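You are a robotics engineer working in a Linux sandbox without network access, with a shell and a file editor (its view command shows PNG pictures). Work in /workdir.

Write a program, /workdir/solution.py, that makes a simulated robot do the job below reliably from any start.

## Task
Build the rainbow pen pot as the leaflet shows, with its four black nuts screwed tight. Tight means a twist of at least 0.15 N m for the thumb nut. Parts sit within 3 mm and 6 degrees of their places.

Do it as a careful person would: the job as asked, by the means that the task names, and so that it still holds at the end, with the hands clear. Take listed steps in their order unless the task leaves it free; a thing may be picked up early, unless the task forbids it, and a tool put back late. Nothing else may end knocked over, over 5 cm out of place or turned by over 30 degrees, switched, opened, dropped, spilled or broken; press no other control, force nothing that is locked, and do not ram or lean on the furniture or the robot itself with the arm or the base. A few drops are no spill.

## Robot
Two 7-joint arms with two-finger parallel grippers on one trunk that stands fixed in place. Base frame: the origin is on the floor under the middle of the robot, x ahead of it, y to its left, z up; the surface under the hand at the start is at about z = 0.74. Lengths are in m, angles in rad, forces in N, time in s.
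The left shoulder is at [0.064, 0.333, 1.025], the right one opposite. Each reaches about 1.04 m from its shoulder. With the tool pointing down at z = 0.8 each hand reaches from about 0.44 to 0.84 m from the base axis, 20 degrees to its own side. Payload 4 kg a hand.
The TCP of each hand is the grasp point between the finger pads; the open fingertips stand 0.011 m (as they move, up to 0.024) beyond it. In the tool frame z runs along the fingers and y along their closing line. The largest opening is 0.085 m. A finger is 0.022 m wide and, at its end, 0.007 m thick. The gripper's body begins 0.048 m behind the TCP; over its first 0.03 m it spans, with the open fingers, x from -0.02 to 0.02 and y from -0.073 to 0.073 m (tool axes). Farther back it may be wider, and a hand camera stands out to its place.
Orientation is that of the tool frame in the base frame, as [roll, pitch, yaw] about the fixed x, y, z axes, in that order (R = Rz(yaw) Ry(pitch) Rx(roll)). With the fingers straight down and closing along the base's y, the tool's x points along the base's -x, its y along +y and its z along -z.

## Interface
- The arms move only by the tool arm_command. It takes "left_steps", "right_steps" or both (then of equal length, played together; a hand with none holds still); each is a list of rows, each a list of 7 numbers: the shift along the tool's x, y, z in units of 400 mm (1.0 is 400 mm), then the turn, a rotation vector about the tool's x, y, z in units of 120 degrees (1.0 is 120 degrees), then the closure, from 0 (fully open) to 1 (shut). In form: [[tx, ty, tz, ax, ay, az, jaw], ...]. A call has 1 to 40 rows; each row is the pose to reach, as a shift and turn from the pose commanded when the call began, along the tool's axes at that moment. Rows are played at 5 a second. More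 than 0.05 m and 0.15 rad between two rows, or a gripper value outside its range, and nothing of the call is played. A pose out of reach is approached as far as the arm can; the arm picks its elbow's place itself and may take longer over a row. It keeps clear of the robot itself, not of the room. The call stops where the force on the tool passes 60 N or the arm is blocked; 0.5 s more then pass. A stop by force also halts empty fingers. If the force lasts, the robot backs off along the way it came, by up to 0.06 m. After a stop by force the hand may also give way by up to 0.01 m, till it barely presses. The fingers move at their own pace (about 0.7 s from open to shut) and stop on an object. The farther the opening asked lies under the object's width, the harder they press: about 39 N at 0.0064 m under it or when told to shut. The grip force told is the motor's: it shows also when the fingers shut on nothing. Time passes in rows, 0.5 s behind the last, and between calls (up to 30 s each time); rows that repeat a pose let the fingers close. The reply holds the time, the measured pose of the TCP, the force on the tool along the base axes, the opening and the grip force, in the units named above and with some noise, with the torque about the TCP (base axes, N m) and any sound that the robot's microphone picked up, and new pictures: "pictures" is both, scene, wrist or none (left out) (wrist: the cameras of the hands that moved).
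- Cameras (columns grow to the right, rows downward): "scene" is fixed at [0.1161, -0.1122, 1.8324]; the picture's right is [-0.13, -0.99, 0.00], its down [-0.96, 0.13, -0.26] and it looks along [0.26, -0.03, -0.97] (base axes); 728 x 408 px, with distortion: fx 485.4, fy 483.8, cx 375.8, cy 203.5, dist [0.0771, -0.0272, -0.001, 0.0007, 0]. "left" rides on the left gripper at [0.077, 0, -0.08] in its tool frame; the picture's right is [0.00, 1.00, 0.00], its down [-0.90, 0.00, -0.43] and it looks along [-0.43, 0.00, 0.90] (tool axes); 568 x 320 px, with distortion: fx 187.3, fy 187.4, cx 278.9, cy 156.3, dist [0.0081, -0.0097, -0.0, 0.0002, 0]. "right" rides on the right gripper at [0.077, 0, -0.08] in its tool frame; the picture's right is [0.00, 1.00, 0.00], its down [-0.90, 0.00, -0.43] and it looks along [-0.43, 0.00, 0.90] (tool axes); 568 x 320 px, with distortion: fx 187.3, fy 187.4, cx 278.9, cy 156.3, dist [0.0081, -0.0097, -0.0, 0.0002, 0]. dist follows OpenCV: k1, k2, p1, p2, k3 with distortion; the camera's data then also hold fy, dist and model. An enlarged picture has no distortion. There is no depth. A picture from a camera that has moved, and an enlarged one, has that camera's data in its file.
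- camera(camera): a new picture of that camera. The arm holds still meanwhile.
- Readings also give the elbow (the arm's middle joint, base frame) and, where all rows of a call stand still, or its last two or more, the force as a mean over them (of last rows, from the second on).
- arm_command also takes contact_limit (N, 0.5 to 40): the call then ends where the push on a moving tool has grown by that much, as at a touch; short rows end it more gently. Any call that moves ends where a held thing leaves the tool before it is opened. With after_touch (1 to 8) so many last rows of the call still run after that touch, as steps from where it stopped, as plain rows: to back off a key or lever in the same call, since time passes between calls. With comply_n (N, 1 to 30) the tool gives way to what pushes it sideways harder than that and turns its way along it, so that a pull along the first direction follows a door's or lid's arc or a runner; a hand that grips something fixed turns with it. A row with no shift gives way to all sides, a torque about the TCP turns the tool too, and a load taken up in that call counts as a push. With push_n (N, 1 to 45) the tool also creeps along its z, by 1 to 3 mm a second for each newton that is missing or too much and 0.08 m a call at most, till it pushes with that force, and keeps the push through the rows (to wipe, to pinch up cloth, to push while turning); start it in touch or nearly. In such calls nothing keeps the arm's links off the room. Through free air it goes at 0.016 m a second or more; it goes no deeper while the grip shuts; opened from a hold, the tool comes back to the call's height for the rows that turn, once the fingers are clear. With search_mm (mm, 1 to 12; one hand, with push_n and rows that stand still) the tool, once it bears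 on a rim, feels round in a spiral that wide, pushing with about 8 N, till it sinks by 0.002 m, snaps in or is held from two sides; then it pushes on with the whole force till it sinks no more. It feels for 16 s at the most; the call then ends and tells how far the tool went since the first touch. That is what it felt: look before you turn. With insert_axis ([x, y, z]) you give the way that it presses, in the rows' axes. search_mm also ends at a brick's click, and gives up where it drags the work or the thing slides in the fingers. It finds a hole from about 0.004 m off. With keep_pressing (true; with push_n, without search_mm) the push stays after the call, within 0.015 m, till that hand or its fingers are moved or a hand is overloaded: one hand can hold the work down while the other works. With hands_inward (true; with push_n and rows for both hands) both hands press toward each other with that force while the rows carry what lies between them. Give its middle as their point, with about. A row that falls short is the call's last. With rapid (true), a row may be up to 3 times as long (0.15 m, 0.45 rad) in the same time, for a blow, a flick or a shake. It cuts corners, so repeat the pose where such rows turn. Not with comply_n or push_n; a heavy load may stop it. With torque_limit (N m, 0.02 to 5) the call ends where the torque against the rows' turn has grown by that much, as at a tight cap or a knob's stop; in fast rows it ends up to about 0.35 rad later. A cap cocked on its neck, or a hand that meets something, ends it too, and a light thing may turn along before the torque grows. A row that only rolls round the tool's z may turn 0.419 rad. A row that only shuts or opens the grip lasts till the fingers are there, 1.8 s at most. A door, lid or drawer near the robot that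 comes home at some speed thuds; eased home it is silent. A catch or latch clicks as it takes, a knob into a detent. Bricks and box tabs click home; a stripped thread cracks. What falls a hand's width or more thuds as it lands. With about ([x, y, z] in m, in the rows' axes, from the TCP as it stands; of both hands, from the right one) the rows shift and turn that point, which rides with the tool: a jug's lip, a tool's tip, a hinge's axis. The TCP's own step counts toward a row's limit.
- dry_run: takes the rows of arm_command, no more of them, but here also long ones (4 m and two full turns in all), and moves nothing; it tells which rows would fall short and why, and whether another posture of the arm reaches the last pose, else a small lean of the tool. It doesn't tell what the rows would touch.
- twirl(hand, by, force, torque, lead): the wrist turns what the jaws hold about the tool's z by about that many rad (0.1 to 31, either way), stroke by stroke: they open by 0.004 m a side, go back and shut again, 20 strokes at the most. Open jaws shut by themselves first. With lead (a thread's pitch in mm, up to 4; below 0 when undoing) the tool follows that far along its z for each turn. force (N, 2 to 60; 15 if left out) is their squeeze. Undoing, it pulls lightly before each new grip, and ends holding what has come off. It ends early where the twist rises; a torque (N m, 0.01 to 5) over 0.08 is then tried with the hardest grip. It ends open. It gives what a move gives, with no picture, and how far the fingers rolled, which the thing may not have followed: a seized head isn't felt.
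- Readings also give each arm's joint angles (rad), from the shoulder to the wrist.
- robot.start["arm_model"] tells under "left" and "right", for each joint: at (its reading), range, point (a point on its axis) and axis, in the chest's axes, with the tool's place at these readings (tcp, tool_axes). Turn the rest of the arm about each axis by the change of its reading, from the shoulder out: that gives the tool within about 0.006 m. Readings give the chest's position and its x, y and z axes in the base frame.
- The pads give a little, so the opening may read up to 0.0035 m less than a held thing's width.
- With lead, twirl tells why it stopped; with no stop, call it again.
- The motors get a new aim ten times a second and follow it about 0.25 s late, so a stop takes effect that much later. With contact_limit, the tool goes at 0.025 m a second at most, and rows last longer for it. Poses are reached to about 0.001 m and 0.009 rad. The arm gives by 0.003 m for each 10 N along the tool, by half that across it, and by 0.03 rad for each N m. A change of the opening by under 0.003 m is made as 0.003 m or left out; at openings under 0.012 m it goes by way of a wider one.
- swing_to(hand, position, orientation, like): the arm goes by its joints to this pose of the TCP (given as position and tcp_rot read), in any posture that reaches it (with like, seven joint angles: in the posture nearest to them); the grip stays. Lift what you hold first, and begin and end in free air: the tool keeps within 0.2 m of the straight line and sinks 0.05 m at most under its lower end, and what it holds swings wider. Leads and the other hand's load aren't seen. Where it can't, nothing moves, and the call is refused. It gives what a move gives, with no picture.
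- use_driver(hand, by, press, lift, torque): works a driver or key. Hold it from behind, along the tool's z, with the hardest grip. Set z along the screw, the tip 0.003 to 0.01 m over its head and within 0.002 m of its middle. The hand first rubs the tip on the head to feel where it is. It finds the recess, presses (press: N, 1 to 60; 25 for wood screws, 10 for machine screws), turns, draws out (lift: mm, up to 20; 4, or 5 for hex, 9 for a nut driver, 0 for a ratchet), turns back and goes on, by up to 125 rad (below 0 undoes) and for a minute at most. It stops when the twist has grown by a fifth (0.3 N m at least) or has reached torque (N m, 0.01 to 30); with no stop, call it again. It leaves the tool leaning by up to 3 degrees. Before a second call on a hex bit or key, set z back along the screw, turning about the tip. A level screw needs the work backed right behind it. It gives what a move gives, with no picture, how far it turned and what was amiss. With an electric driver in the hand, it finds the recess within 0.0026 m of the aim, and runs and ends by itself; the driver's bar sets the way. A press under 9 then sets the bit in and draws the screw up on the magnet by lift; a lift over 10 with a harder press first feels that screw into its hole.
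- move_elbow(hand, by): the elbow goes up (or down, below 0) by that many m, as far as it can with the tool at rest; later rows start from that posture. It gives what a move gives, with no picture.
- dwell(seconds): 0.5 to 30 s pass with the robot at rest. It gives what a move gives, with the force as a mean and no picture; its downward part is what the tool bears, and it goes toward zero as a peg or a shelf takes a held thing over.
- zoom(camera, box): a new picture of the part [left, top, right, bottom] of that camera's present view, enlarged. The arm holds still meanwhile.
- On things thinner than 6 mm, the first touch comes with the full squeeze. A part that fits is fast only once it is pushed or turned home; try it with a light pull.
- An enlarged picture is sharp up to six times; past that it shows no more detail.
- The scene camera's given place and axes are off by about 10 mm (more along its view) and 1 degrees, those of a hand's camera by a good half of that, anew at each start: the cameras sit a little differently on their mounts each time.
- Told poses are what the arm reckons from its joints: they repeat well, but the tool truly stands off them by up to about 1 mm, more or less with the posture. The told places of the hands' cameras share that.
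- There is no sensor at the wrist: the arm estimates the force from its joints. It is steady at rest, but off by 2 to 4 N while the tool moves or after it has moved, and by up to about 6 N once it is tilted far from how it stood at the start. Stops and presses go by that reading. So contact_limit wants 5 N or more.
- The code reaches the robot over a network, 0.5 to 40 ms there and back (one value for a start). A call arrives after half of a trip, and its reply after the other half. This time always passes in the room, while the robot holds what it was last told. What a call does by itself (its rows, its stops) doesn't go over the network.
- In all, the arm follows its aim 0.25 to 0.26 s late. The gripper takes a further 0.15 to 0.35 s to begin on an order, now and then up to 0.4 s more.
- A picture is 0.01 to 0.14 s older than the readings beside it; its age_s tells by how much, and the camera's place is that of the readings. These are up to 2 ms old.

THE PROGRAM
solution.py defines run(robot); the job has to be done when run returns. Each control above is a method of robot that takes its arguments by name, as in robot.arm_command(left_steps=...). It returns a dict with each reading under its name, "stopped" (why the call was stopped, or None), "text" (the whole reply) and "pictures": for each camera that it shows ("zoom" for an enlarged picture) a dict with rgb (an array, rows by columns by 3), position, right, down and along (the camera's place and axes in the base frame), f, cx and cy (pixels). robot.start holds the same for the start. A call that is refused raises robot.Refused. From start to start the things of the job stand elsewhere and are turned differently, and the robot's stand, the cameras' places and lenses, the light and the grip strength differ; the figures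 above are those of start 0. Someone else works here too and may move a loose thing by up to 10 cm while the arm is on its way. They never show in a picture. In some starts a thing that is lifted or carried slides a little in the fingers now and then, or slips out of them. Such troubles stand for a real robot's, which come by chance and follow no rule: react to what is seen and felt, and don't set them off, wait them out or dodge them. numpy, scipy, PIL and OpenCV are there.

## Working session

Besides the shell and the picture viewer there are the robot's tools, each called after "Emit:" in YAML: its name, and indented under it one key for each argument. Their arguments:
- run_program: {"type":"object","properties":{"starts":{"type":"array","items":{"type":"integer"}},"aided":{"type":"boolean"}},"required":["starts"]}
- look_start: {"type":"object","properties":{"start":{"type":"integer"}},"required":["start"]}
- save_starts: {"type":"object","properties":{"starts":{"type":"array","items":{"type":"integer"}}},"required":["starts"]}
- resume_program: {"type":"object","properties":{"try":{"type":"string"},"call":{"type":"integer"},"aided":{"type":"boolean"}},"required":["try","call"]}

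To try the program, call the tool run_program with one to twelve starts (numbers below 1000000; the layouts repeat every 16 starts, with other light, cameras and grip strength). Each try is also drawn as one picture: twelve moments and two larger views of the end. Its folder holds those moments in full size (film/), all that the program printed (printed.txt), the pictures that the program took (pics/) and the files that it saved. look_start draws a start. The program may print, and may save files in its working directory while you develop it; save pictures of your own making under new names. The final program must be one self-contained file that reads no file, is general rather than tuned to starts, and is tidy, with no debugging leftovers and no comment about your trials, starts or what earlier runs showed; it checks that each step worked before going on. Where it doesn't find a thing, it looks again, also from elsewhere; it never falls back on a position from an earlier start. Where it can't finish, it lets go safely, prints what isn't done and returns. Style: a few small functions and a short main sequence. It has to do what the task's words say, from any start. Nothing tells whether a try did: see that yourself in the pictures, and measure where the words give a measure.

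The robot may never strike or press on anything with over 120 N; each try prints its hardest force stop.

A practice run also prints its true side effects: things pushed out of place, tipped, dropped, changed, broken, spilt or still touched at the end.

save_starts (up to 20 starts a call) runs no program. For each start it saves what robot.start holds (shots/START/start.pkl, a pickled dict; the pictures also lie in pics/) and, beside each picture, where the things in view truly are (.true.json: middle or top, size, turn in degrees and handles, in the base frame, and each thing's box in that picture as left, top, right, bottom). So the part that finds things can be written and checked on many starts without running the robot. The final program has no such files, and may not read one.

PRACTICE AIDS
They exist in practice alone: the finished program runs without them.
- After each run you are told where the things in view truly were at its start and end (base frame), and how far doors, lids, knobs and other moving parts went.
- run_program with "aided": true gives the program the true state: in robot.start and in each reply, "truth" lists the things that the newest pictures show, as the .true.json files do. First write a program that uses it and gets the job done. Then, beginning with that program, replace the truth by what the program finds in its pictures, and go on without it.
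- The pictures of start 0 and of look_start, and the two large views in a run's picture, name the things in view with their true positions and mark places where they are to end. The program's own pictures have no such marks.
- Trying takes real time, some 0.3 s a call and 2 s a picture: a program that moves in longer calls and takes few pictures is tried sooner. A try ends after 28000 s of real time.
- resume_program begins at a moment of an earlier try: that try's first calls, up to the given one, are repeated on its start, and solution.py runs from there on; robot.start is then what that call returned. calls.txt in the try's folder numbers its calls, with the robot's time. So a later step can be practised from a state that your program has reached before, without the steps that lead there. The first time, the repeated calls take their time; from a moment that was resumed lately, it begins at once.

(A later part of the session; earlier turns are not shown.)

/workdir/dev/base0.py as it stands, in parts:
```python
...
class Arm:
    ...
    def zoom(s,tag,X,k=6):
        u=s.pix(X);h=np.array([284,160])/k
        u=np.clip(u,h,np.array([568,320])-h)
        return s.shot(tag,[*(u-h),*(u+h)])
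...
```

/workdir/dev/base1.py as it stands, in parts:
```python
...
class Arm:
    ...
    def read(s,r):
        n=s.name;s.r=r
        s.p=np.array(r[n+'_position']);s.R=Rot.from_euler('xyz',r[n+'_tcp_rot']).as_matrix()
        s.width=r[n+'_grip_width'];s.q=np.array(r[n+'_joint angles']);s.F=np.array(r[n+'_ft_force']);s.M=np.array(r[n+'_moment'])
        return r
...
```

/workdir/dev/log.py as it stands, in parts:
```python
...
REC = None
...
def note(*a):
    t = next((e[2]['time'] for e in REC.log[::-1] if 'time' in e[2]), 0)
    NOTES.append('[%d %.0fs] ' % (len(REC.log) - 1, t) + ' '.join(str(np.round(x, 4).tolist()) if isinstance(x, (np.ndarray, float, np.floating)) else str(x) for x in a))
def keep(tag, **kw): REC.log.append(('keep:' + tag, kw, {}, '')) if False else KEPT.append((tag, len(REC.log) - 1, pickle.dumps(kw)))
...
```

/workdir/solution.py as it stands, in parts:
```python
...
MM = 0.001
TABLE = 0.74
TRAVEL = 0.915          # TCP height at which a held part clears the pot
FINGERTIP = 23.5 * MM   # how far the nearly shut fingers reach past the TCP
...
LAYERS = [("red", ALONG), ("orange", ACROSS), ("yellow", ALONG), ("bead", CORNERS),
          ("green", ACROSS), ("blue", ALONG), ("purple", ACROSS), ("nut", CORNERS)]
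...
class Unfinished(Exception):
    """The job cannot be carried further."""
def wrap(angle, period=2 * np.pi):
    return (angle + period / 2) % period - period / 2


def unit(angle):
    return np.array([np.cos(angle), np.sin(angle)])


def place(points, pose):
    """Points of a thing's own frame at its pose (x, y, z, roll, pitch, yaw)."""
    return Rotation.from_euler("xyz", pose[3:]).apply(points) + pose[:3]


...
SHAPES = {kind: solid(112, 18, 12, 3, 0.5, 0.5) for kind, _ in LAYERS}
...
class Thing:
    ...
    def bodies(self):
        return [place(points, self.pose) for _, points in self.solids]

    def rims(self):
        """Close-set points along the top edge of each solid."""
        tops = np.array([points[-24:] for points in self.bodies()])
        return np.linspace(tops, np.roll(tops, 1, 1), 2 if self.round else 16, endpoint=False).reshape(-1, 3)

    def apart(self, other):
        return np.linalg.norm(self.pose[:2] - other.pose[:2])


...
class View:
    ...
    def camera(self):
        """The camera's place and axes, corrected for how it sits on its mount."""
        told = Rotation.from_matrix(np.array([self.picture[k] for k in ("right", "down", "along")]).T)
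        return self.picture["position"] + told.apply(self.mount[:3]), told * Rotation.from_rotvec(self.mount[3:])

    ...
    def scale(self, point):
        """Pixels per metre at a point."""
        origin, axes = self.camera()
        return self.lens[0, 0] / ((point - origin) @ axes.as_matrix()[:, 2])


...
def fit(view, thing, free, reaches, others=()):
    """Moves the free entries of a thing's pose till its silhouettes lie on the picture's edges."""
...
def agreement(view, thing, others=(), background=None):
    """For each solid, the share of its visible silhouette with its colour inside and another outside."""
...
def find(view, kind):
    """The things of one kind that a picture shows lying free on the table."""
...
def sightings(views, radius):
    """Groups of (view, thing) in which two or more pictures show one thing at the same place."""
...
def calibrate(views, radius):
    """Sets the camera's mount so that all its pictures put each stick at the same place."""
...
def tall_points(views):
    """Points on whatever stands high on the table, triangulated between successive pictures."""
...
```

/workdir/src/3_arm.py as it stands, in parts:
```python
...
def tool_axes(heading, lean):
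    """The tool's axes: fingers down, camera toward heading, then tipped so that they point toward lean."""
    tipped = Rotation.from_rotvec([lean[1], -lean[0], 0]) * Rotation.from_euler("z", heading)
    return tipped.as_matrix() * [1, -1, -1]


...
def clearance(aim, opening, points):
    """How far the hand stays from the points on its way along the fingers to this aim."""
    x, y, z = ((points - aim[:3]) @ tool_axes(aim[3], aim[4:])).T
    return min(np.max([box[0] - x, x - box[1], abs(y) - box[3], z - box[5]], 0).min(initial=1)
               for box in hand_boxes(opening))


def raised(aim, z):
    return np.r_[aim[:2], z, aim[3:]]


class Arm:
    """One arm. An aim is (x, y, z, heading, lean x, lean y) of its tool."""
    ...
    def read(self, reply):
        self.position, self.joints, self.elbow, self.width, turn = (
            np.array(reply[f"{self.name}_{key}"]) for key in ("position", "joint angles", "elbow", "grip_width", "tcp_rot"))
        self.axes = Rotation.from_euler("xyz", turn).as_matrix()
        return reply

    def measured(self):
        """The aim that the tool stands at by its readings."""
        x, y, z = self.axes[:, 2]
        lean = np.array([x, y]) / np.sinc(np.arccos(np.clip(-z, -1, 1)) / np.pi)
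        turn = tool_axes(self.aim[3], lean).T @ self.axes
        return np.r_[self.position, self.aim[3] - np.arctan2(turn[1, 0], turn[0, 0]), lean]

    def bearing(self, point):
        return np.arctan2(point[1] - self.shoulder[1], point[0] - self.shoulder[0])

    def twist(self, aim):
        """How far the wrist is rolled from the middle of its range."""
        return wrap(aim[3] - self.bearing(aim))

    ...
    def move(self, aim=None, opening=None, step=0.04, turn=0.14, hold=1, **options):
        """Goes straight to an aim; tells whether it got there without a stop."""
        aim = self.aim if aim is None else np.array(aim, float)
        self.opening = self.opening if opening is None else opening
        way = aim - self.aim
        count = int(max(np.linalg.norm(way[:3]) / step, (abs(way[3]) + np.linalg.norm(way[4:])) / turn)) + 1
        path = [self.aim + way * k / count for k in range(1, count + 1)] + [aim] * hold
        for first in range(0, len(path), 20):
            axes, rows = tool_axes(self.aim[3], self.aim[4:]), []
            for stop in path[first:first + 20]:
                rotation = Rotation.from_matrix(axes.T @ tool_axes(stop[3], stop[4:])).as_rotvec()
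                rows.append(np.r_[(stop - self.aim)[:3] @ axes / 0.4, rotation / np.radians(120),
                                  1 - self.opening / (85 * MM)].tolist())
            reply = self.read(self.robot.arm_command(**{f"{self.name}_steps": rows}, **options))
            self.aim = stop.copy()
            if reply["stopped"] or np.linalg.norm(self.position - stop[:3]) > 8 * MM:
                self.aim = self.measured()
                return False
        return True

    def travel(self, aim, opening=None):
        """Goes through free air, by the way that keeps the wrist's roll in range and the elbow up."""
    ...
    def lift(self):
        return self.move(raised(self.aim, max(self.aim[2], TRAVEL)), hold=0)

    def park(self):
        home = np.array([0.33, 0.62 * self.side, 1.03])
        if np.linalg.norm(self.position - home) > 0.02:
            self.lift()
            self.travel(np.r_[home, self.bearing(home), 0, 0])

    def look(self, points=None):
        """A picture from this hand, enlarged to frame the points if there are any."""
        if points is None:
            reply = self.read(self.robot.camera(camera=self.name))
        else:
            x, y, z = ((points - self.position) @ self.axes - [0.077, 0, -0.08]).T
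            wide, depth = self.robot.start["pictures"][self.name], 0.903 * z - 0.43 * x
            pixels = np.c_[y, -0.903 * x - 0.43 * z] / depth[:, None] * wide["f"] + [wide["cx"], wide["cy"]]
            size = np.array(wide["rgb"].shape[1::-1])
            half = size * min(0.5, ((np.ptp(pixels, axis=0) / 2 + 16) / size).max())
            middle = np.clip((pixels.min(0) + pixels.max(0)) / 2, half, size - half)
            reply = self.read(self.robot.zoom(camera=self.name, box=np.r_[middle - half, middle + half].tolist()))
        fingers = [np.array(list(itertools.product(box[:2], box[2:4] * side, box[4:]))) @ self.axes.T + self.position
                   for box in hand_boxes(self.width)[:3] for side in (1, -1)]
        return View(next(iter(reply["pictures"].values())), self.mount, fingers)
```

```bash
cd /workdir; rm -rf runs/012_*
python3 - <<'EOF'
s=open('src/3_arm.py').read()
s=s.replace("reply = self.read(self.robot.camera(camera=self.name))","reply = self.robot.camera(camera=self.name)")
s=s.replace("reply = self.read(self.robot.zoom(camera=self.name, box=np.r_[middle - half, middle + half].tolist()))","reply = self.robot.zoom(camera=self.name, box=np.r_[middle - half, middle + half].tolist())")
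open('src/3_arm.py','w').write(s)
EOF
cat > src/4_job.py <<'EOF'


# ---------------------------------------------------------------- choosing a grip

class Grip:
    """A way to take a part: with which arm, turned how far from it, shifted along it and leaning."""

    def __init__(self, arm, part, turn, shift, lean):
        self.arm, self.part, self.turn, self.shift, self.lean = arm, part, turn, shift, np.array(lean)
        self.opening = part.size[1] + 10 * MM
        self.plain = not shift and not self.lean.any()

    def aim(self, pose=None):
        """The aim at which the fingers stand round the part at this pose, just clear of what it rests on."""
        pose = self.part.pose if pose is None else pose
        heading = pose[5] + self.turn
        lean = self.lean @ [unit(heading), unit(heading + np.pi / 2)]
        axes = tool_axes(heading, lean)
        corner = abs(axes[2, :2]) @ [11 * MM, self.opening / 2 + 7 * MM]
        past = (self.part.size[2] / 2 - 2.5 * MM - corner) / -axes[2, 2]
        return np.r_[pose[:3] + axes[:, 0] * self.shift + axes[:, 2] * (past - FINGERTIP), heading, lean]

    def cost(self, obstacles):
        aim = self.aim()
        strain = max(self.arm.strain(aim), self.arm.strain(raised(aim, TRAVEL)))
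        room = clearance(aim, self.opening, obstacles)
        return (strain / MM + max(0, 3 - room / MM) * 2 + max(0, 1 - room / 0.02) + abs(self.arm.twist(aim)) ** 3 / 20
                + 4 * (not self.plain or self.arm.name == "left") + abs(self.lean) @ [6, 15] + 50 * abs(self.shift))


def grips(arm, part):
    turns = np.arange(0, 2 * np.pi, np.pi / 8 if part.round else np.pi)
    shifts = [0] if part.round else [0, -0.02, 0.02, -0.035, 0.035]
    leans = itertools.product([0, -0.2, 0.2, -0.45, 0.45], [0] if part.round else [0, -0.2, 0.2])
    return [Grip(arm, part, *choice) for choice in itertools.product(turns, shifts, leans)]


# ---------------------------------------------------------------- the job

class Job:
    def __init__(self, robot):
        self.robot, self.left, self.right = robot, Arm(robot, "left"), Arm(robot, "right")
        self.loose, self.pot, self.leaflet, self.field = [], None, None, None
        self.surveys = itertools.cycle([(0.45, 0), (0.36, -0.08), (0.52, 0.08)])

    def use(self, arm):
        """Gets the other arm out of this one's way."""
        (self.left if arm is self.right else self.right).park()

    def sweep(self, arm, x, stations):
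        """Pictures from above a row of stations, out with the camera on one side and back with it on the other."""
        self.use(arm)
        arm.lift()
        views = []
        for heading, row in ((-np.pi / 2, stations), (np.pi / 2, stations[::-1])):
            for y in row:
                arm.travel([x, y, 1.03, heading, 0, 0], opening=85 * MM)
                views.append(arm.look())
        if not arm.calibrated:
            arm.calibrated = calibrate(views, 30 * MM) and calibrate(views, 8 * MM)
            note("mount", arm.name, arm.mount * 1000, arm.calibrated)
        return views

    def survey(self):
        """Finds the loose parts, the base and the leaflet; each call looks from other places."""
        x, shift = next(self.surveys)
        views = (self.sweep(self.left, x, np.array([-0.02, 0.2]) + shift)
                 + self.sweep(self.right, x, np.array([-0.55, -0.35, -0.15, 0.05]) + shift))
        things = [max(group, key=lambda seen: seen[1].score * seen[0].scale(seen[1].pose[:3]))[1]
                  for group in sightings(views, 8 * MM)]
        self.pot = self.pot or next((thing for thing in things if thing.kind == "wood"), None)
        self.loose = [thing for thing in things if thing.kind != "wood" and not self.on_pot(thing)]
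        if self.leaflet is None:
            self.leaflet = tall_points(views)
            self.field = Delaunay([thing.pose[:2] for thing in things])
        note("survey", sorted(t.kind for t in self.loose), self.pot and self.pot.pose, len(self.leaflet))
        keep("survey", loose=[(t.kind, t.pose) for t in self.loose], leaflet=self.leaflet)

    def on_pot(self, thing):
        return self.pot is not None and thing.apart(self.pot) < 72 * MM

    def obstacles(self, part, things):
        """Points on everything near a part."""
        points = np.vstack([self.leaflet] + [thing.rims() for thing in things if thing is not part])
        return points[np.linalg.norm(points[:, :2] - part.pose[:2], axis=1) < 0.22]

    def best_grip(self, parts, things):
        costs = {}
        for part in parts:
            points = self.obstacles(part, things)
            costs.update({grip: grip.cost(points) for arm in (self.right, self.left) for grip in grips(arm, part)})
        best = min(costs, key=costs.get)
        note("grip", best.arm.name, best.part.kind, best.aim(), "shift", best.shift, "cost", costs[best])
        return best

    def approach(self, kind):
        """Hovers over a part of this kind till a picture confirms where it lies; gives the grip for it."""
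        for _ in range(8):
            parts = [part for part in self.loose if part.kind == kind]
            if not parts:
                self.survey()
                continue
            grip = self.best_grip(parts, self.loose + [self.pot])
            self.use(grip.arm)
            grip.arm.travel(raised(grip.aim(), TRAVEL), opening=grip.opening)
            view, part = grip.arm.look(), grip.part
            seen = [thing for colour in SHAPES for thing in find(view, colour) if not self.on_pot(thing)]
            strays = [thing for thing in seen if thing.apart(part) < 0.15 and not any(
                other is not part and other.kind == thing.kind and other.apart(thing) < 8 * MM for other in self.loose)]
            again = min((thing for thing in strays if thing.kind == kind), key=part.apart, default=None)
            if again is None:
                note("LOST", kind, part.pose)
                self.survey()
                continue
            turned = 0 if part.round else wrap(again.pose[5] - part.pose[5], np.pi)
            settled = again.apart(part) < 8 * MM and abs(turned) < 0.15
            note("seen", kind, (again.pose - part.pose)[:2] * 1000, turned, again.score, "strays", [t.kind for t in strays])
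            part.pose = np.r_[again.pose[:5], part.pose[5] + turned]
            if settled:
                return grip
        raise Unfinished(f"no {kind} part could be found")

    def pick(self, grip):
        """Shuts the fingers on a part and lifts it; tells whether they hold it."""
        arm, part, aim = grip.arm, grip.part, grip.aim()
        aim[3] = arm.aim[3] + wrap(aim[3] - arm.aim[3])
        start = aim - np.r_[tool_axes(aim[3], aim[4:])[:, 2], 0, 0, 0] * 22 * MM
        if arm.move(start, hold=0) and arm.move(aim, contact_limit=8, hold=0):
            arm.move(opening=0)
            if self.holds(grip):
                self.loose.remove(part)
                grip.offset = arm.position[2] - aim[2]
                return arm.lift() and self.holds(grip)
        note("MISSED", part.kind, arm.width, arm.position - aim[:3])
        return False

    def holds(self, grip):
        return grip.arm.opening == 0 and abs(grip.arm.width - grip.part.size[1]) < 2.5 * MM

    def free_place(self, grip):
        """A pose on the table, clear of everything, at which the right hand can take the part plainly."""
        part = grip.part
        spots = np.mgrid[0.2:0.8:0.01, -0.7:0.3:0.01].reshape(2, -1).T
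        spots = spots[self.field.find_simplex(spots) >= 0]
        others = cKDTree(np.vstack([self.leaflet] + [thing.rims() for thing in self.loose + [self.pot]])[:, :2])
        away = np.linalg.norm(spots - self.pot.pose[:2], axis=1)
        awkward = sum(np.maximum(0, abs(np.linalg.norm(spots - arm.shoulder[:2], axis=1) - 0.47) - 0.16)
                      for arm in (self.right, grip.arm))
        choices = []
        for yaw in part.pose[5] + np.array([0, -0.5, 0.5, -1, 1]):
            line = np.linspace(-0.5, 0.5, 5)[:, None] * (part.size[0] - part.size[1]) * unit(yaw)
            room = others.query(spots[:, None] + line)[0].min(1)
            costs = np.maximum(0, 45 * MM - room) * 10 + np.maximum(0, 0.17 - away) * 5 + awkward * 10 + away / 10
            pose = np.r_[spots[costs.argmin()], TABLE + part.size[2] / 2, 0, 0, yaw]
            choices.append((costs.min() + abs(grip.arm.twist(grip.aim(pose))) ** 3 / 500, pose))
        note("free", [round(c[0], 3) for c in choices])
        return min(choices, key=lambda choice: choice[0])[1]

    def put_down(self, grip):
        """Lays the held part on a free place of the table."""
        arm, part = grip.arm, grip.part
        part.pose = self.free_place(grip)
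        arm.lift()
        if arm.travel(raised(grip.aim(), TRAVEL)):
            low = raised(arm.aim, grip.aim()[2])
            arm.move(raised(low, low[2] + 25 * MM), hold=0)
            arm.move(low, contact_limit=8, hold=0)
        self.loose.append(part)
        self.release(grip)

    def release(self, grip):
        grip.arm.move(opening=grip.opening)
        grip.arm.lift()

    def over_pot(self, yaw):
        """The right hand's aim for looking at the pot, with the camera along this direction of the base."""
        aims = [np.r_[self.pot.pose[:2], TRAVEL, self.pot.pose[5] + yaw + turn, 0, 0] for turn in (0, np.pi)]
        return min(aims, key=lambda aim: abs(self.right.twist(aim)))

    def locate_pot(self, yaw, held=None):
        """Measures the pot, and the part in the hand, in one picture; gives that picture."""
        arm = self.right
        arm.travel(self.over_pot(yaw))
        others = []
        if held:
            others = [held.part]
            held.part.pose = np.r_[arm.position[:2], arm.position[2] - held.aim()[2] + held.part.pose[2] - held.offset, 0, 0, arm.measured()[3]]
        view = arm.look(np.vstack([body for thing in [self.pot] + others for body in thing.bodies()]))
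        before = self.pot.pose.copy()
        keep("pot", pot=(self.pot.pose, self.pot.solids), held=held and (held.part.kind, held.part.pose), mount=arm.mount)
        if held:
            was = held.part.pose.copy()
            fit(view, held.part, [0, 1] if held.part.round else [0, 1, 5], [4 * MM, 2 * MM, MM])
            note("held", (held.part.pose - was)[:3] @ arm.axes * 1000, (held.part.pose - was)[5] * 1000, agreement(view, held.part))
        fit(view, self.pot, [0, 1, 5], [5 * MM, 2 * MM, MM], others)
        note("pot", (self.pot.pose - before)[[0, 1, 5]] * 1000, np.array(agreement(view, self.pot, others)).round(1))
        return view

    def thread_on(self, grip, slot):
        """Lowers the held part over its posts to its slot; tells whether it got there."""
        arm, part = grip.arm, grip.part
        for attempt in range(4):
            self.locate_pot(slot[5], grip)
            if not self.holds(grip):
                return False
            target = place(slot[:3], self.pot.pose)
            turn = 0 if part.round else wrap(self.pot.pose[5] + slot[5] - part.pose[5], np.pi)
            aim = np.r_[target + Rotation.from_euler("z", turn).apply(arm.position - part.pose[:3]),
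                        arm.measured()[3] + turn, 0, 0]
            above = aim[2] - target[2] + part.size[2] / 2 + TABLE + 120 * MM
            arm.move(raised(aim, TRAVEL), hold=0)
            arm.move(raised(aim, above))
            note("above", (arm.measured() - raised(aim, above)) * 1000)
            if part.kind == "nut":
                aim[2] += 4 * MM
            arm.move(aim, contact_limit=10)
            note("down", (arm.measured() - aim) * 1000, REC.log[-1][2][arm.name + "_ft_force"])
            if self.holds(grip) and arm.position[2] < aim[2] + 3.5 * MM:
                return True
            arm.lift()
        return False

    def add(self, kind, slot):
        """Fetches a part of this kind and fits it at its slot, a pose on the base."""
        for _ in range(8):
            grip = self.approach(kind)
            if not self.pick(grip):
                self.release(grip)
                self.survey()
            elif grip.arm is self.right and grip.plain and self.thread_on(grip, slot):
                if kind == "nut":
                    self.screw(grip, 3)
                self.release(grip)
                self.pot.solids.append((kind, place(SHAPES[kind], slot)))
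                self.locate_pot(slot[5])
                return
            elif self.holds(grip):
                self.put_down(grip)
            else:
                self.release(grip)
                self.survey()
        raise Unfinished(f"a {kind} part could not be fitted")

    def screw(self, grip, strokes):
        arm = self.right
        middle = np.r_[arm.aim[:2], arm.position[2], arm.bearing(arm.aim), 0, 0]
        for stroke in range(strokes):
            arm.move(opening=grip.opening)
            arm.move(middle + [0, 0, 0, 2, 0, 0], turn=0.4, hold=0)
            arm.move(opening=0)
            arm.move(middle + [0, 0, -3 * MM, 2, 0, 0], hold=0)
            middle[2] -= 4 / (2 * np.pi) * MM
            arm.move(middle + [0, 0, -3 * MM, -2, 0, 0], turn=0.25, hold=0)
            note("stroke", (arm.measured() - middle) * 1000, REC.log[-1][2][arm.name + "_ft_force"])
            arm.move(middle + [0, 0, 0, -2, 0, 0], hold=0)


def slots():
    """The leaflet's steps: each part's kind and its pose on the base."""
    floor = 9 * MM
    for kind, places in LAYERS:
        height = np.ptp(SHAPES[kind][:, 2])
        for x, y, yaw in places:
            yield kind, np.array([x, y, floor + height / 2, 0, 0, yaw])
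        floor += height


def run(robot):
    job = Job(robot)
    try:
        job.survey()
        for kind, slot in slots():
            job.add(kind, slot)
    except Unfinished as reason:
        print("Not done:", reason)
    job.right.park()
EOF
python3 - <<'EOF'
s=open('/workdir/src/3_arm.py').read()
s=s.replace('''        for first in range(0, len(path), 20):
            axes, rows = tool_axes(self.aim[3], self.aim[4:]), []
            for stop in path[first:first + 20]:
                rotation = Rotation.from_matrix(axes.T @ tool_axes(stop[3], stop[4:])).as_rotvec()
''','''        for first in range(0, len(path), 20):
            axes, rows = tool_axes(self.aim[3], self.aim[4:]), []
            for stop in path[first:first + 20]:
                rotation = Rotation.from_matrix(axes.T @ tool_axes(stop[3], stop[4:])).as_rotvec()
                if rows and rotation @ rows[-1][3:6] < 0:
                    rotation *= 1 - 2 * np.pi / np.linalg.norm(rotation)
''')
s=s.replace("if rows and rotation @ rows[-1][3:6] < 0:","if rows and rotation @ rows[-1][3:6] < -1:")
open('/workdir/src/3_arm.py','w').write(s)
EOF
cat > dev/build.sh <<'EOF'
#!/bin/bash
cd /workdir; cat src/[0-9]_*.py "$@" dev/log.py > solution.py; python3 -c "import solution"
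EOF
chmod +x dev/build.sh; dev/build.sh; grep -n "turn=0.4" solution.py
```

```text
648:            arm.move(middle + [0, 0, 0, 2, 0, 0], turn=0.4, hold=0)
```

Emit:
run_program:
  starts: [4]
  aided: true

```text
start 4: the program ran to its end; ended at 819 s after 532 calls; force stops 0; side effects: none; picture: runs/013_start4/film.png
truly, at the start (base frame, m): pot base middle [0.455, -0.23, 0.798], turned -90.0 degrees; drilled stick middle [0.447, -0.583, 0.746], turned -4.0 degrees; drilled stick middle [0.6, 0.032, 0.746], turned 81.0 degrees; drilled stick middle [0.579, -0.357, 0.746], turned 54.0 degrees; drilled stick middle [0.443, 0.039, 0.746], turned -2.0 degrees; drilled stick middle [0.313, -0.382, 0.746], turned -48.0 degrees; drilled stick middle [0.455, -0.399, 0.746], turned 164.0 degrees; barrel bead middle [0.469, 0.157, 0.748], turned 25.0 degrees; barrel bead middle [0.35, -0.149, 0.748], turned 49.0 degrees; barrel bead middle [0.599, 0.125, 0.748], turned 141.0 degrees; barrel bead middle [0.321, 0.097, 0.748], turned 176.0 degrees; drilled stick middle [0.454, -0.114, 0.746], turned -8.0 degrees; drilled stick middle [0.264, -0.024, 0.746], turned -83.0 degrees; drilled stick middle [0.579, -0.101, 0.746], turned -64.0 degrees; drilled stick middle [0.433, -0.036, 0.746], turned -16.0 degrees; drilled stick middle [0.593, -0.54, 0.746], turned 0.0 degrees
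truly, at the end (base frame, m): pot base middle [0.454, -0.227, 0.798], turned -89.0 degrees; drilled stick middle [0.455, -0.27, 0.764], turned 1.0 degrees; drilled stick middle [0.453, -0.184, 0.764], turned 1.0 degrees; drilled stick middle [0.497, -0.226, 0.776], turned 91.0 degrees; drilled stick middle [0.411, -0.228, 0.776], turned 91.0 degrees; drilled stick middle [0.455, -0.27, 0.788], turned 1.0 degrees; drilled stick middle [0.453, -0.184, 0.788], turned -179.0 degrees; barrel bead middle [0.412, -0.271, 0.802], turned -19.0 degrees; barrel bead middle [0.495, -0.183, 0.802], turned 50.0 degrees; barrel bead middle [0.498, -0.269, 0.802], turned 27.0 degrees; barrel bead middle [0.41, -0.185, 0.802], turned 109.0 degrees; drilled stick middle [0.497, -0.226, 0.815], turned 91.0 degrees; drilled stick middle [0.411, -0.228, 0.815], turned -89.0 degrees; drilled stick middle [0.452, -0.184, 0.827], turned 1.0 degrees; drilled stick middle [0.455, -0.27, 0.827], turned 1.0 degrees; drilled stick middle [0.497, -0.226, 0.839], turned 91.0 degrees
wall 1021 cpu 43
```

```bash
cd /workdir; cat $(ls -d runs/* | tail -1)/notes.txt | cut -c1-220
```

```text
[12 19s] mount left [-0.2217, 2.7033, 1.6157, 2.5493, -7.9079, -4.544] True
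[32 45s] mount right [-4.9354, 4.3066, 4.1578, -3.2419, 4.1518, 8.3186] True
[32 45s] survey ['bead', 'bead', 'bead', 'bead', 'blue', 'blue', 'green', 'green', 'nut', 'nut', 'nut', 'nut', 'orange', 'orange', 'purple', 'purple', 'red', 'red', 'yellow', 'yellow'] [0.4547, -0.2297, 0.749, 0.0, 0.0, 
[32 45s] grip right red [0.4462, -0.5831, 0.766, 6.2189, 0.0, 0.0] shift 0 cost 0.0064
[34 58s] seen red [-0.1011, -0.0857] -0.0005 1.0 strays ['red']
[40 66s] held [-0.6587, -0.3984, 0.0035] 0.9292 [np.float64(1.0)]
[40 66s] pot [-0.9608, -0.4026, 2.4325] [1.0, 0.4, nan, 0.3, 0.0, 0.0, 0.0, 0.1, 0.0]
[42 68s] above [0.1213, -0.2522, 0.7, -2.6399, -1.9936, 1.6006]
[43 73s] down [-0.4787, -0.4522, 0.8, -2.6415, -3.9936, 1.6086] [1.5, 0.1, 0.3]
[47 77s] pot [0.0729, -0.1452, -2.4921] [1.0, 0.8, nan, 0.1, nan, 0.0, 0.0, 0.7, 0.0, 1.0]
[47 77s] grip right red [0.5989, 0.0329, 0.766, 1.4178, 0.0, 0.0] shift 0 cost 0.0275
[49 80s] seen red [0.3273, -1.2767] -0.0013 0.6383 strays ['red']
[55 88s] held [-1.4893, -0.175, -0.0062] 0.3938 [np.float64(0.7934782608695652)]
[55 88s] pot [-0.0399, -0.0765, 0.4947] [1.0, nan, nan, 0.5, 0.0, 0.0, 0.0, 0.7, 0.0, 0.6]
[57 90s] above [-0.8655, 0.1495, 0.2, -2.1834, -3.982, 3.6126]
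[58 95s] down [-0.5655, 0.5495, 0.0, -2.1834, -3.982, 3.6126] [0.6, 0.4, 0.1]
[62 99s] pot [-0.1637, -0.0146, -0.0043] [1.0, 0.6, nan, 0.7, nan, 0.6, 0.0, 0.7, 0.0, 1.0, 1.0]
[62 99s] grip right orange [0.4423, 0.0391, 0.766, 6.2519, 0.0, 0.0] shift 0 cost 0.0261
[64 102s] seen orange [0.1492, -0.1587] -0.0022 1.0 strays ['orange']
[70 110s] held [1.3212, -0.8765, 0.003] -1.8619 [np.float64(0.9176470588235294)]
[70 110s] pot [0.9121, -0.0918, -0.7635] [0.7, 0.9, 0.0, 0.5, 0.0, 0.6, 0.0, 0.9, nan, 1.0, 1.0]
[72 113s] above [-0.1955, -0.4386, 0.3, 2.5399, -0.4098, 1.9995]
[73 117s] down [-0.3955, -0.3386, 0.1, 2.5399, -0.4098, 1.9995] [-0.5, 0.0, 0.9]
[77 120s] pot [0.2896, -0.3356, 3.1734] [0.7, nan, nan, 0.6, 0.0, 0.4, 0.0, 0.8, nan, 0.9, 0.9, 1.0]
[77 120s] grip right orange [0.5782, -0.3572, 0.766, 0.9381, 0.0, 0.0] shift 0 cost 0.0471
[79 122s] seen orange [-0.0424, 0.0243] 0.0017 0.6809 strays ['orange']
[85 130s] held [-0.3695, -0.7912, -0.0005] 1.3029 [np.float64(0.8352941176470589)]
[85 130s] pot [-0.3674, 0.124, -0.9549] [0.8, 1.0, 0.0, 0.8, 0.0, 0.4, 0.0, 0.9, nan, 1.0, 1.0, 1.0]
[87 132s] above [0.4652, -0.2374, -0.1, 4.4864, 0.5971, -1.9987]
[88 136s] down [0.0652, 0.0626, -0.1, 4.4864, 0.5971, -1.9987] [0.6, -0.2, 1.4]
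[92 140s] pot [0.2965, 0.082, 1.7324] [0.6, 0.8, nan, 0.6, 0.0, 0.7, 0.0, nan, nan, 0.9, 0.9, 1.0, 0.9]
[92 140s] grip right yellow [0.3121, -0.3818, 0.766, 5.4382, 0.0, 0.0] shift 0 cost 0.0146
[94 144s] seen yellow [-0.3171, 0.1929] 0.0029 1.0 strays ['yellow']
[100 152s] held [0.3901, -0.0151, -0.0] -0.7127 [np.float64(0.8947368421052632)]
[100 152s] pot [-0.4751, 0.5558, -0.6694] [0.9, nan, nan, 1.0, 0.0, 0.8, 0.0, 0.8, 0.0, 1.0, 1.0, 0.9, 0.8]
[102 154s] above [-0.4776, 0.0658, 0.0, -2.7964, -0.0032, -1.5927]
[103 158s] down [-0.1776, 0.1658, 0.3, -2.7964, -0.0032, -1.5927] [0.4, 0.5, 0.6]
[107 161s] pot [-0.1263, 0.0877, -0.4226] [0.7, nan, nan, nan, nan, 0.7, 0.0, 0.7, 0.0, 0.0, 1.0, 0.9, 0.9, 1.0]
[107 161s] grip right yellow [0.4545, -0.3983, 0.766, 5.9927, 0.0, 0.0] shift 0 cost 0.1687
[109 163s] seen yellow [-1.0116, 0.2384] 0.0013 0.9787 strays ['yellow']
[115 171s] held [0.0078, -0.1283, -0.0005] -0.7492 [np.float64(0.9148936170212766)]
[115 171s] pot [-0.0333, -0.0127, -0.1148] [0.9, nan, nan, 1.0, 0.0, 0.8, 0.0, 0.7, 0.0, 0.0, 1.0, 0.9, 0.8, 1.0]
[117 174s] above [0.0837, -0.2963, 0.8, 1.7045, 0.0072, -3.5926]
[118 178s] down [-0.1163, 0.4037, 0.1, 1.7045, 0.0072, -3.5926] [0.3, 0.2, 0.8]
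[122 182s] pot [-0.1527, 0.3038, 0.5682] [0.5, nan, nan, nan, nan, 0.6, 0.0, 0.8, 0.0, 0.0, 0.0, 0.9, 0.8, 1.0, 1.0]
[122 182s] grip right bead [0.4685, 0.1568, 0.766, 7.0621, 0.0, 0.0] shift 0 cost 0.0
[124 185s] seen bead [-0.479, -0.2716] 0 1.0 strays ['bead']
[130 193s] held [-1.5214, -0.1199, -0.0061] 0.0 [np.float64(1.0)]
[130 193s] pot [0.1542, -0.0765, 0.1119] [0.5, nan, nan, 0.8, 0.0, 0.7, 0.0, 0.9, 0.0, 0.0, 0.0, 0.9, 0.9, 1.0, 1.0]
[132 196s] above [-0.2376, 0.1717, -0.7, -1.0001, -3.0018, 0.5837]
[133 199s] down [-0.4376, 0.4717, -0.3, -1.0001, -3.0018, 0.5837] [0.6, 0.9, 0.3]
[137 202s] pot [0.3946, 0.0813, -0.4423] [0.5, nan, nan, nan, nan, 0.6, 0.0, 0.8, 0.0, 0.0, 0.0, 0.9, 0.8, 0.9, 1.0, 0.6]
[137 202s] grip right bead [0.32, 0.0965, 0.766, 7.4749, 0.0, 0.0] shift 0 cost 0.0002
[139 205s] seen bead [0.7972, -0.2023] 0 1.0 strays ['bead']
[145 214s] held [-2.3441, -0.165, -0.0048] 0.0 [np.float64(1.0)]
[145 214s] pot [-0.3863, 0.4324, 0.5272] [0.5, nan, nan, 0.8, 0.0, 0.7, 0.0, 0.8, 0.0, 0.1, 0.0, 0.9, 0.9, 1.0, 1.0, 0.7]
[147 217s] above [0.1557, 0.0223, 0.1, 0.002, 2.0064, 1.5846]
[148 220s] down [0.4557, -0.1777, 0.1, 0.002, 2.0064, 1.5846] [0.9, 0.9, 1.1]
[152 224s] pot [0.2629, 0.0403, -3.959] [0.5, nan, nan, nan, nan, 0.6, 0.0, 0.8, 0.0, 0.1, 0.0, 0.9, 0.8, 0.9, 1.0, nan, 0.8]
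[152 224s] grip right bead [0.3494, -0.1486, 0.766, 6.2813, 0.0, 0.0] shift 0 cost 0.2086
[154 226s] seen bead [-0.3855, -0.0778] 0 1.0 strays ['bead']
[160 233s] held [0.53, -0.2448, -0.0001] 0.0 [np.float64(1.0)]
[160 233s] pot [0.1017, 0.0279, 0.2953] [0.5, nan, nan, nan, 0.0, 0.7, 0.0, 0.7, 0.0, 0.0, 0.0, 1.0, 0.9, 0.9, 1.0, 0.7, 0.8]
[162 236s] above [-0.5918, 0.4534, -0.6, 0.0, -0.0016, -0.4073]
[163 239s] down [0.0082, 0.3534, -0.0, 0.0, -0.0016, -0.4073] [0.7, 0.1, 2.3]
[167 243s] pot [-0.0363, 0.1779, 3.0758] [0.5, nan, nan, nan, nan, 0.6, 0.0, 0.7, 0.0, 0.0, 0.0, 0.9, 0.9, 0.9, 0.9, nan, 0.8, 1.0]
[167 243s] grip left bead [0.5982, 0.1257, 0.766, 5.736, 0.0, 0.0] shift 0 cost 4.0003
[171 250s] LOST bead [0.5982, 0.1257, 0.748, 0.0, 0.0, 0.2382]
[202 291s] survey ['bead', 'blue', 'blue', 'green', 'green', 'nut', 'nut', 'nut', 'nut', 'purple', 'purple'] [0.4544, -0.229, 0.749, 0.0, 0.0, 3.1413] 54
[202 291s] grip left bead [0.5986, 0.1259, 0.766, 5.8977, 0.0, 0.0] shift 0 cost 4.0
[206 302s] seen bead [-0.6466, -1.1509] 0 1.0 strays ['bead']
[210 308s] free [np.float64(0.018), np.float64(0.017), np.float64(0.02), np.float64(0.017), np.float64(0.026)]
[215 314s] grip right bead [0.33, -0.11, 0.766, 0.6853, 0.0, 0.0] shift 0 cost 0.0
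[220 325s] LOST bead [0.33, -0.11, 0.748, 0.0, 0.0, -0.4928]
[256 379s] survey ['bead', 'blue', 'blue', 'green', 'green', 'nut', 'nut', 'nut', 'purple', 'purple'] [0.4544, -0.229, 0.749, 0.0, 0.0, 3.1413] 54
[256 379s] grip right bead [0.453, 0.013, 0.766, 1.1241, 0.0, 0.0] shift 0 cost 0.0032
[258 385s] seen bead [-0.4362, -0.5679] 0 1.0 strays ['bead']
[264 394s] held [-1.7957, -0.3275, -0.0085] 0.0 [np.float64(1.0)]
[264 394s] pot [-0.2898, 0.2386, -0.3205] [0.5, nan, nan, nan, 0.0, nan, 0.0, 0.7, 0.0, 0.0, 0.0, 0.9, 0.9, 0.9, 0.9, 0.8, 0.6, 1.0]
[266 397s] above [0.0778, 0.3065, -0.3, 1.996, 0.0, 0.5927]
[267 400s] down [-0.4222, 0.6065, -0.2, 1.996, 0.0, 0.5927] [0.9, 0.9, 1.6]
[271 404s] pot [0.6758, 0.0785, 5.1947] [0.6, nan, nan, nan, nan, 0.6, 0.0, 0.7, 0.0, 0.0, 0.0, 0.9, 0.9, 0.8, 0.9, 0.8, 0.9, 1.0, 1.0]
[271 404s] grip right green [0.2637, -0.0242, 0.766, 1.7111, 0.0, 0.0] shift 0 cost 0.0188
[273 409s] seen green [0.0722, -0.5462] -0.0108 0.9787 strays ['green']
[279 417s] held [-0.2674, -0.9506, 0.002] -0.951 [np.float64(1.0)]
[279 417s] pot [0.7676, -0.7209, -1.6378] [0.8, nan, 0.0, nan, 0.0, nan, 0.0, nan, nan, nan, 0.0, 1.0, 1.0, 0.8, 0.8, nan, 0.9, 0.9, 1.0]
[281 419s] above [-0.0459, 0.6484, -0.2, -3.7079, -0.5922, -2.0001]
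[282 422s] down [0.1541, 0.1484, 0.1, -1.7079, -0.5882, -2.0013] [1.1, 1.8, 2.0]
[286 426s] pot [0.3644, 0.1908, -1.205] [0.9, nan, nan, nan, 0.0, 0.7, 0.0, nan, nan, 1.0, 0.0, 0.8, 1.0, 1.0, 0.9, nan, nan, 1.0, 1.0, 1.0]
[286 426s] grip right green [0.4538, -0.1148, 0.766, 6.1495, 0.0, 0.0] shift 0 cost 0.8133
[288 430s] seen green [-0.1234, 0.5393] -0.0048 0.8511 strays ['green']
[294 439s] held [0.1885, -0.6179, -0.0022] 2.3551 [np.float64(1.0)]
[294 439s] pot [-0.1164, -0.019, -0.411] [0.8, nan, 0.0, nan, 0.0, nan, 0.0, nan, nan, nan, 0.0, 0.8, 1.0, 0.8, 0.9, nan, nan, 0.9, nan, 0.9]
[296 441s] above [-0.5619, 0.0517, 0.2, -0.7868, -1.5962, -1.9971]
[297 444s] down [-0.6619, -0.0483, 0.3, -0.7868, -1.5962, -1.9971] [1.6, 1.5, 1.0]
[301 448s] pot [-0.3144, -0.1624, 0.0452] [1.0, nan, nan, nan, 0.0, nan, 0.0, nan, nan, 1.0, 0.0, 0.9, 0.8, 1.0, 1.0, nan, nan, nan, nan, 1.0, 1.0]
[301 448s] grip right blue [0.4322, -0.0356, 0.766, 6.0109, 0.0, 0.0] shift 0 cost 0.0427
[303 452s] seen blue [-0.1135, 0.2812] -0.0039 0.9574 strays ['blue']
[309 461s] held [0.9176, -0.3799, 0.0031] -0.1787 [np.float64(1.0)]
[309 461s] pot [-0.7673, 1.0082, -0.752] [0.6, nan, nan, nan, 0.0, nan, 0.0, nan, 0.0, 0.0, 0.0, nan, 0.9, 0.9, 0.9, nan, nan, nan, nan, 1.0, 0.9]
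[311 463s] above [0.3273, 0.5552, 0.0, 3.1806, -2.0143, 3.5846]
[312 465s] down [0.4273, 0.0552, 0.0, 3.1806, -2.0143, 3.5846] [1.2, 1.2, 2.7]
[316 469s] pot [0.0214, -0.1853, 1.7092] [0.7, nan, nan, nan, nan, nan, 0.0, nan, 0.0, 0.0, 0.0, 0.9, 1.0, 0.8, 0.9, nan, nan, nan, nan, 1.0, 1.0, 1.0]
[316 469s] grip right blue [0.5787, -0.101, 0.766, 5.159, 0.0, 0.0] shift 0 cost 0.1854
[318 472s] seen blue [-0.4211, 0.8144] -0.0019 0.7872 strays ['blue']
[324 482s] held [0.544, -0.3636, 0.0013] 1.1619 [np.float64(1.0)]
[324 482s] pot [0.0571, 0.1141, -0.0177] [0.7, nan, nan, nan, 0.0, nan, 0.0, nan, 0.0, 0.0, 0.0, nan, 0.8, 0.8, 0.9, nan, nan, nan, nan, 1.0, 1.0, 0.9]
[326 484s] above [-0.1974, 0.3101, -0.4, -1.1667, 0.0, -0.5927]
[327 486s] down [-0.1974, 0.2101, -0.5, -1.1661, -2.0, -0.5927] [0.0, 0.6, 2.2]
[331 490s] pot [0.087, -0.2753, 0.3275] [1.0, nan, nan, nan, nan, nan, 0.0, nan, 0.0, 0.0, 0.0, 1.0, 1.0, 0.8, 0.8, nan, nan, nan, nan, 1.0, 1.0, 1.0, 1.0]
[331 490s] grip right purple [0.4541, -0.4567, 0.766, 0.0407, 0.0, 0.0] shift 0 cost 0.0019
[333 492s] seen purple [0.1045, -0.1886] 0.0018 1.0 strays ['purple']
[339 502s] held [-0.0111, -0.5387, 0.0008] 0.04 [np.float64(1.0)]
[339 502s] pot [0.9068, -0.32, -0.1832] [1.0, nan, 0.0, nan, 0.0, nan, 0.0, nan, nan, nan, 0.0, 0.8, 0.8, nan, 1.0, nan, nan, nan, nan, 1.0, 1.0, 1.0, 0.9]
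[341 504s] above [-0.2737, -0.565, 0.6, -2.2297, 0.4069, 2.0001]
[342 506s] down [0.4263, -0.065, 0.5, -2.2277, -1.5931, 1.9997] [0.7, 0.6, 1.2]
[346 510s] pot [0.2491, -0.0118, -1.6423] [1.0, nan, nan, nan, 0.0, nan, 0.0, nan, nan, 1.0, 0.0, 0.8, 0.8, 1.0, 1.0, nan, nan, nan, nan, 0.1, 1.0, 1.0, 0.9, 1.0]
[346 510s] grip right purple [0.5916, -0.5401, 0.766, 6.2889, 0.0, 0.0] shift 0 cost 0.0026
[348 513s] seen purple [0.3767, 0.3608] 0.0009 1.0 strays ['purple']
[354 524s] held [0.0438, -0.9563, -0.0005] -0.3211 [np.float64(1.0)]
[354 524s] pot [-0.2441, 0.098, -0.1523] [1.0, nan, 0.0, nan, 0.0, nan, 0.0, nan, nan, nan, 0.0, 0.8, 0.8, nan, 1.0, nan, nan, nan, nan, 0.1, 1.0, 1.0, 0.9, 1.0]
[356 526s] above [-0.6962, -0.0315, 0.0, -2.7964, 0.5962, 1.9989]
[357 528s] down [-0.3962, -0.2315, -0.3, -2.7964, 0.5962, 1.9989] [1.2, 0.9, 1.0]
[361 531s] pot [0.0691, 0.1261, -1.4242] [1.0, nan, nan, nan, 0.0, nan, 0.0, nan, nan, 1.0, 0.0, 0.8, 0.8, 1.0, 1.0, nan, nan, nan, nan, 0.1, 0.7, 1.0, 1.0, 1.0, 1.0]
[361 531s] grip right nut [0.3625, -0.4783, 0.766, 5.9243, 0.0, 0.0] shift 0 cost 0.0
[363 535s] seen nut [-0.4223, 0.3104] 0 0.75 strays ['nut']
[369 543s] held [-0.2764, -0.3056, 0.001] 0.0 [np.float64(0.7619047619047619)]
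[369 543s] pot [-0.7086, 0.2521, -0.9172] [1.0, nan, nan, nan, nan, nan, 0.0, nan, 0.0, 0.0, 0.0, 0.9, 0.9, 0.7, 0.9, nan, nan, nan, nan, 0.7, 0.0, 1.0, 1.0, 1.0, 1.0]
[371 545s] above [-0.4053, -0.3892, -0.4, 0.0006, 0.0, 1.5927]
[372 546s] down [-0.2053, -0.6892, 1.6, -0.001, -2.0, 1.5927] [-0.7, 2.0, 5.6]
[377 556s] stroke [0.6947, -1.5892, 0.5366, -1999.8488, 2.9828, -2.8302] [-0.4, -0.2, 5.4]
[383 568s] stroke [0.2947, -0.3892, -0.1268, -1997.8524, 1.5435, -0.3928] [-2.2, -0.2, 7.1]
[389 580s] stroke [-0.0053, -0.0892, -0.2901, -2001.8524, 3.4781, -0.9] [-1.1, -0.2, 4.3]
[394 586s] pot [-0.8122, -0.0503, 1.6067] [1.0, nan, nan, nan, nan, nan, 0.0, nan, 0.0, 0.0, 0.0, 1.0, 1.0, 0.8, 0.9, nan, nan, nan, nan, 1.0, 0.0, 0.9, 1.0, 1.0, 1.0, nan]
[394 586s] grip right nut [0.6231, -0.4533, 0.766, 5.9523, 0.0, 0.0] shift 0 cost 0.0001
[396 589s] seen nut [-0.5931, 0.3833] 0 0.85 strays ['nut']
[402 597s] held [0.0092, -0.3939, -0.0006] 0.0 [np.float64(0.7906976744186046)]
[402 597s] pot [0.0968, 0.0155, -0.5689] [1.0, nan, nan, nan, nan, nan, 0.0, nan, 0.0, 0.0, 0.0, 1.0, 0.9, 0.8, 0.8, nan, nan, nan, nan, 0.6, 0.0, 0.9, 1.0, 0.9, 1.0, nan]
[404 600s] above [-0.7018, -0.1213, 0.5, 0.0016, -2.9968, 1.5987]
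[405 601s] down [-0.3018, -0.2213, 1.7, 0.0016, -2.9968, 1.5987] [-1.7, 0.6, 3.9]
[410 611s] stroke [0.4982, -1.2213, 0.6366, -1997.8955, 3.6438, 1.9052] [0.5, -0.8, 7.8]
[416 623s] stroke [0.2982, -1.3213, 0.7732, -1993.8919, 5.5913, -0.1242] [0.7, 0.4, 6.7]
[422 635s] stroke [-0.1018, -0.7213, 0.2099, -1992.8955, 3.6343, 1.9234] [1.0, 0.3, 6.7]
[427 640s] pot [-0.9723, -0.0344, 9.8623] [1.0, nan, nan, nan, nan, nan, 0.0, nan, 0.0, 0.0, 0.0, 1.0, 1.0, 0.8, 0.8, nan, nan, nan, nan, 1.0, 0.0, 1.0, 1.0, 1.0, 1.0, nan, nan]
[427 640s] grip right nut [0.5772, -0.6421, 0.766, 5.8795, 0.0, 0.0] shift 0 cost 0.0001
[429 645s] seen nut [-0.4975, 0.0358] 0 0.75 strays ['nut']
[435 655s] held [-0.4163, -0.0244, 0.0008] 0.0 [np.float64(0.7317073170731707)]
[435 655s] pot [0.0623, -0.1861, -0.4108] [1.0, nan, nan, nan, nan, nan, 0.0, nan, 0.0, 0.0, 0.0, 1.0, 1.0, 0.8, 0.9, nan, nan, nan, nan, 0.6, 0.0, 1.0, 1.0, 0.9, 1.0, 1.0, 0.7]
[437 657s] above [-0.3102, -0.2263, 0.1, -0.001, 1.9927, 0.6166]
[438 658s] down [0.1898, -0.6263, 1.6, 0.0, 1.9807, 1.6165] [1.2, 0.7, 3.7]
[443 668s] stroke [0.7898, -1.1263, 0.4366, -1994.9994, 5.3797, -2.5172] [1.9, -0.1, 4.4]
[449 680s] stroke [-0.0102, 0.6737, 0.7732, -2000.0176, 4.2683, 6.6097] [-0.2, 1.3, 4.0]
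[455 692s] stroke [-0.0102, 0.1737, 1.1099, -1999.0106, 5.7618, 1.442] [0.1, 0.7, 5.6]
[460 699s] pot [-0.8713, 0.4522, 11.66] [1.0, nan, nan, nan, nan, nan, nan, nan, 0.0, 0.0, 0.0, 0.9, 0.9, 0.7, 0.9, nan, nan, nan, nan, 1.0, 0.0, 1.0, 0.9, 1.0, 1.0, nan, nan, 0.8]
[497 754s] survey ['nut', 'nut'] [0.4527, -0.2284, 0.749, 0.0, 0.0, 3.1621] 54
[497 754s] grip right nut [0.3643, -0.6494, 0.766, 5.4671, 0.0, 0.0] shift 0 cost 0.0
[499 761s] seen nut [-0.4177, 0.7343] 0 0.85 strays ['nut']
[505 770s] held [0.0358, -0.2015, 0.0003] 0.0 [np.float64(0.75)]
[505 770s] pot [0.34, 0.007, -0.4504] [1.0, nan, nan, nan, nan, nan, nan, nan, 0.0, 0.0, 0.0, 0.9, 0.8, 0.8, 0.8, nan, nan, nan, nan, 0.7, 0.0, 1.0, 0.9, 0.8, 1.0, 0.9, 0.9, 0.8]
[507 773s] above [-0.3641, 0.3048, -0.1, 1.9984, 2.0299, -1.5544]
[508 774s] down [0.0359, 0.0048, 1.6, 2.0004, 1.9919, 0.4453] [0.1, 0.2, 6.5]
[513 784s] stroke [0.5359, -1.8952, 0.3366, -1999.5189, 3.9791, -6.3596] [0.4, -2.3, 8.4]
[519 796s] stroke [0.3359, -1.9952, 0.0732, -2003.5204, 1.4704, -7.7295] [0.9, -4.0, 6.3]
[525 808s] stroke [0.1359, -1.7952, -0.1901, -2003.5239, 2.035, -5.8108] [-0.2, -1.8, 6.6]
[530 814s] pot [-0.4978, 1.2798, 0.6177] [1.0, nan, nan, nan, nan, nan, nan, nan, nan, 0.0, 0.0, 1.0, 0.5, 0.7, 0.9, nan, nan, nan, nan, 1.0, 0.0, 0.9, 0.9, 1.0, 1.0, nan, 0.8, 0.8, 0.9]
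```

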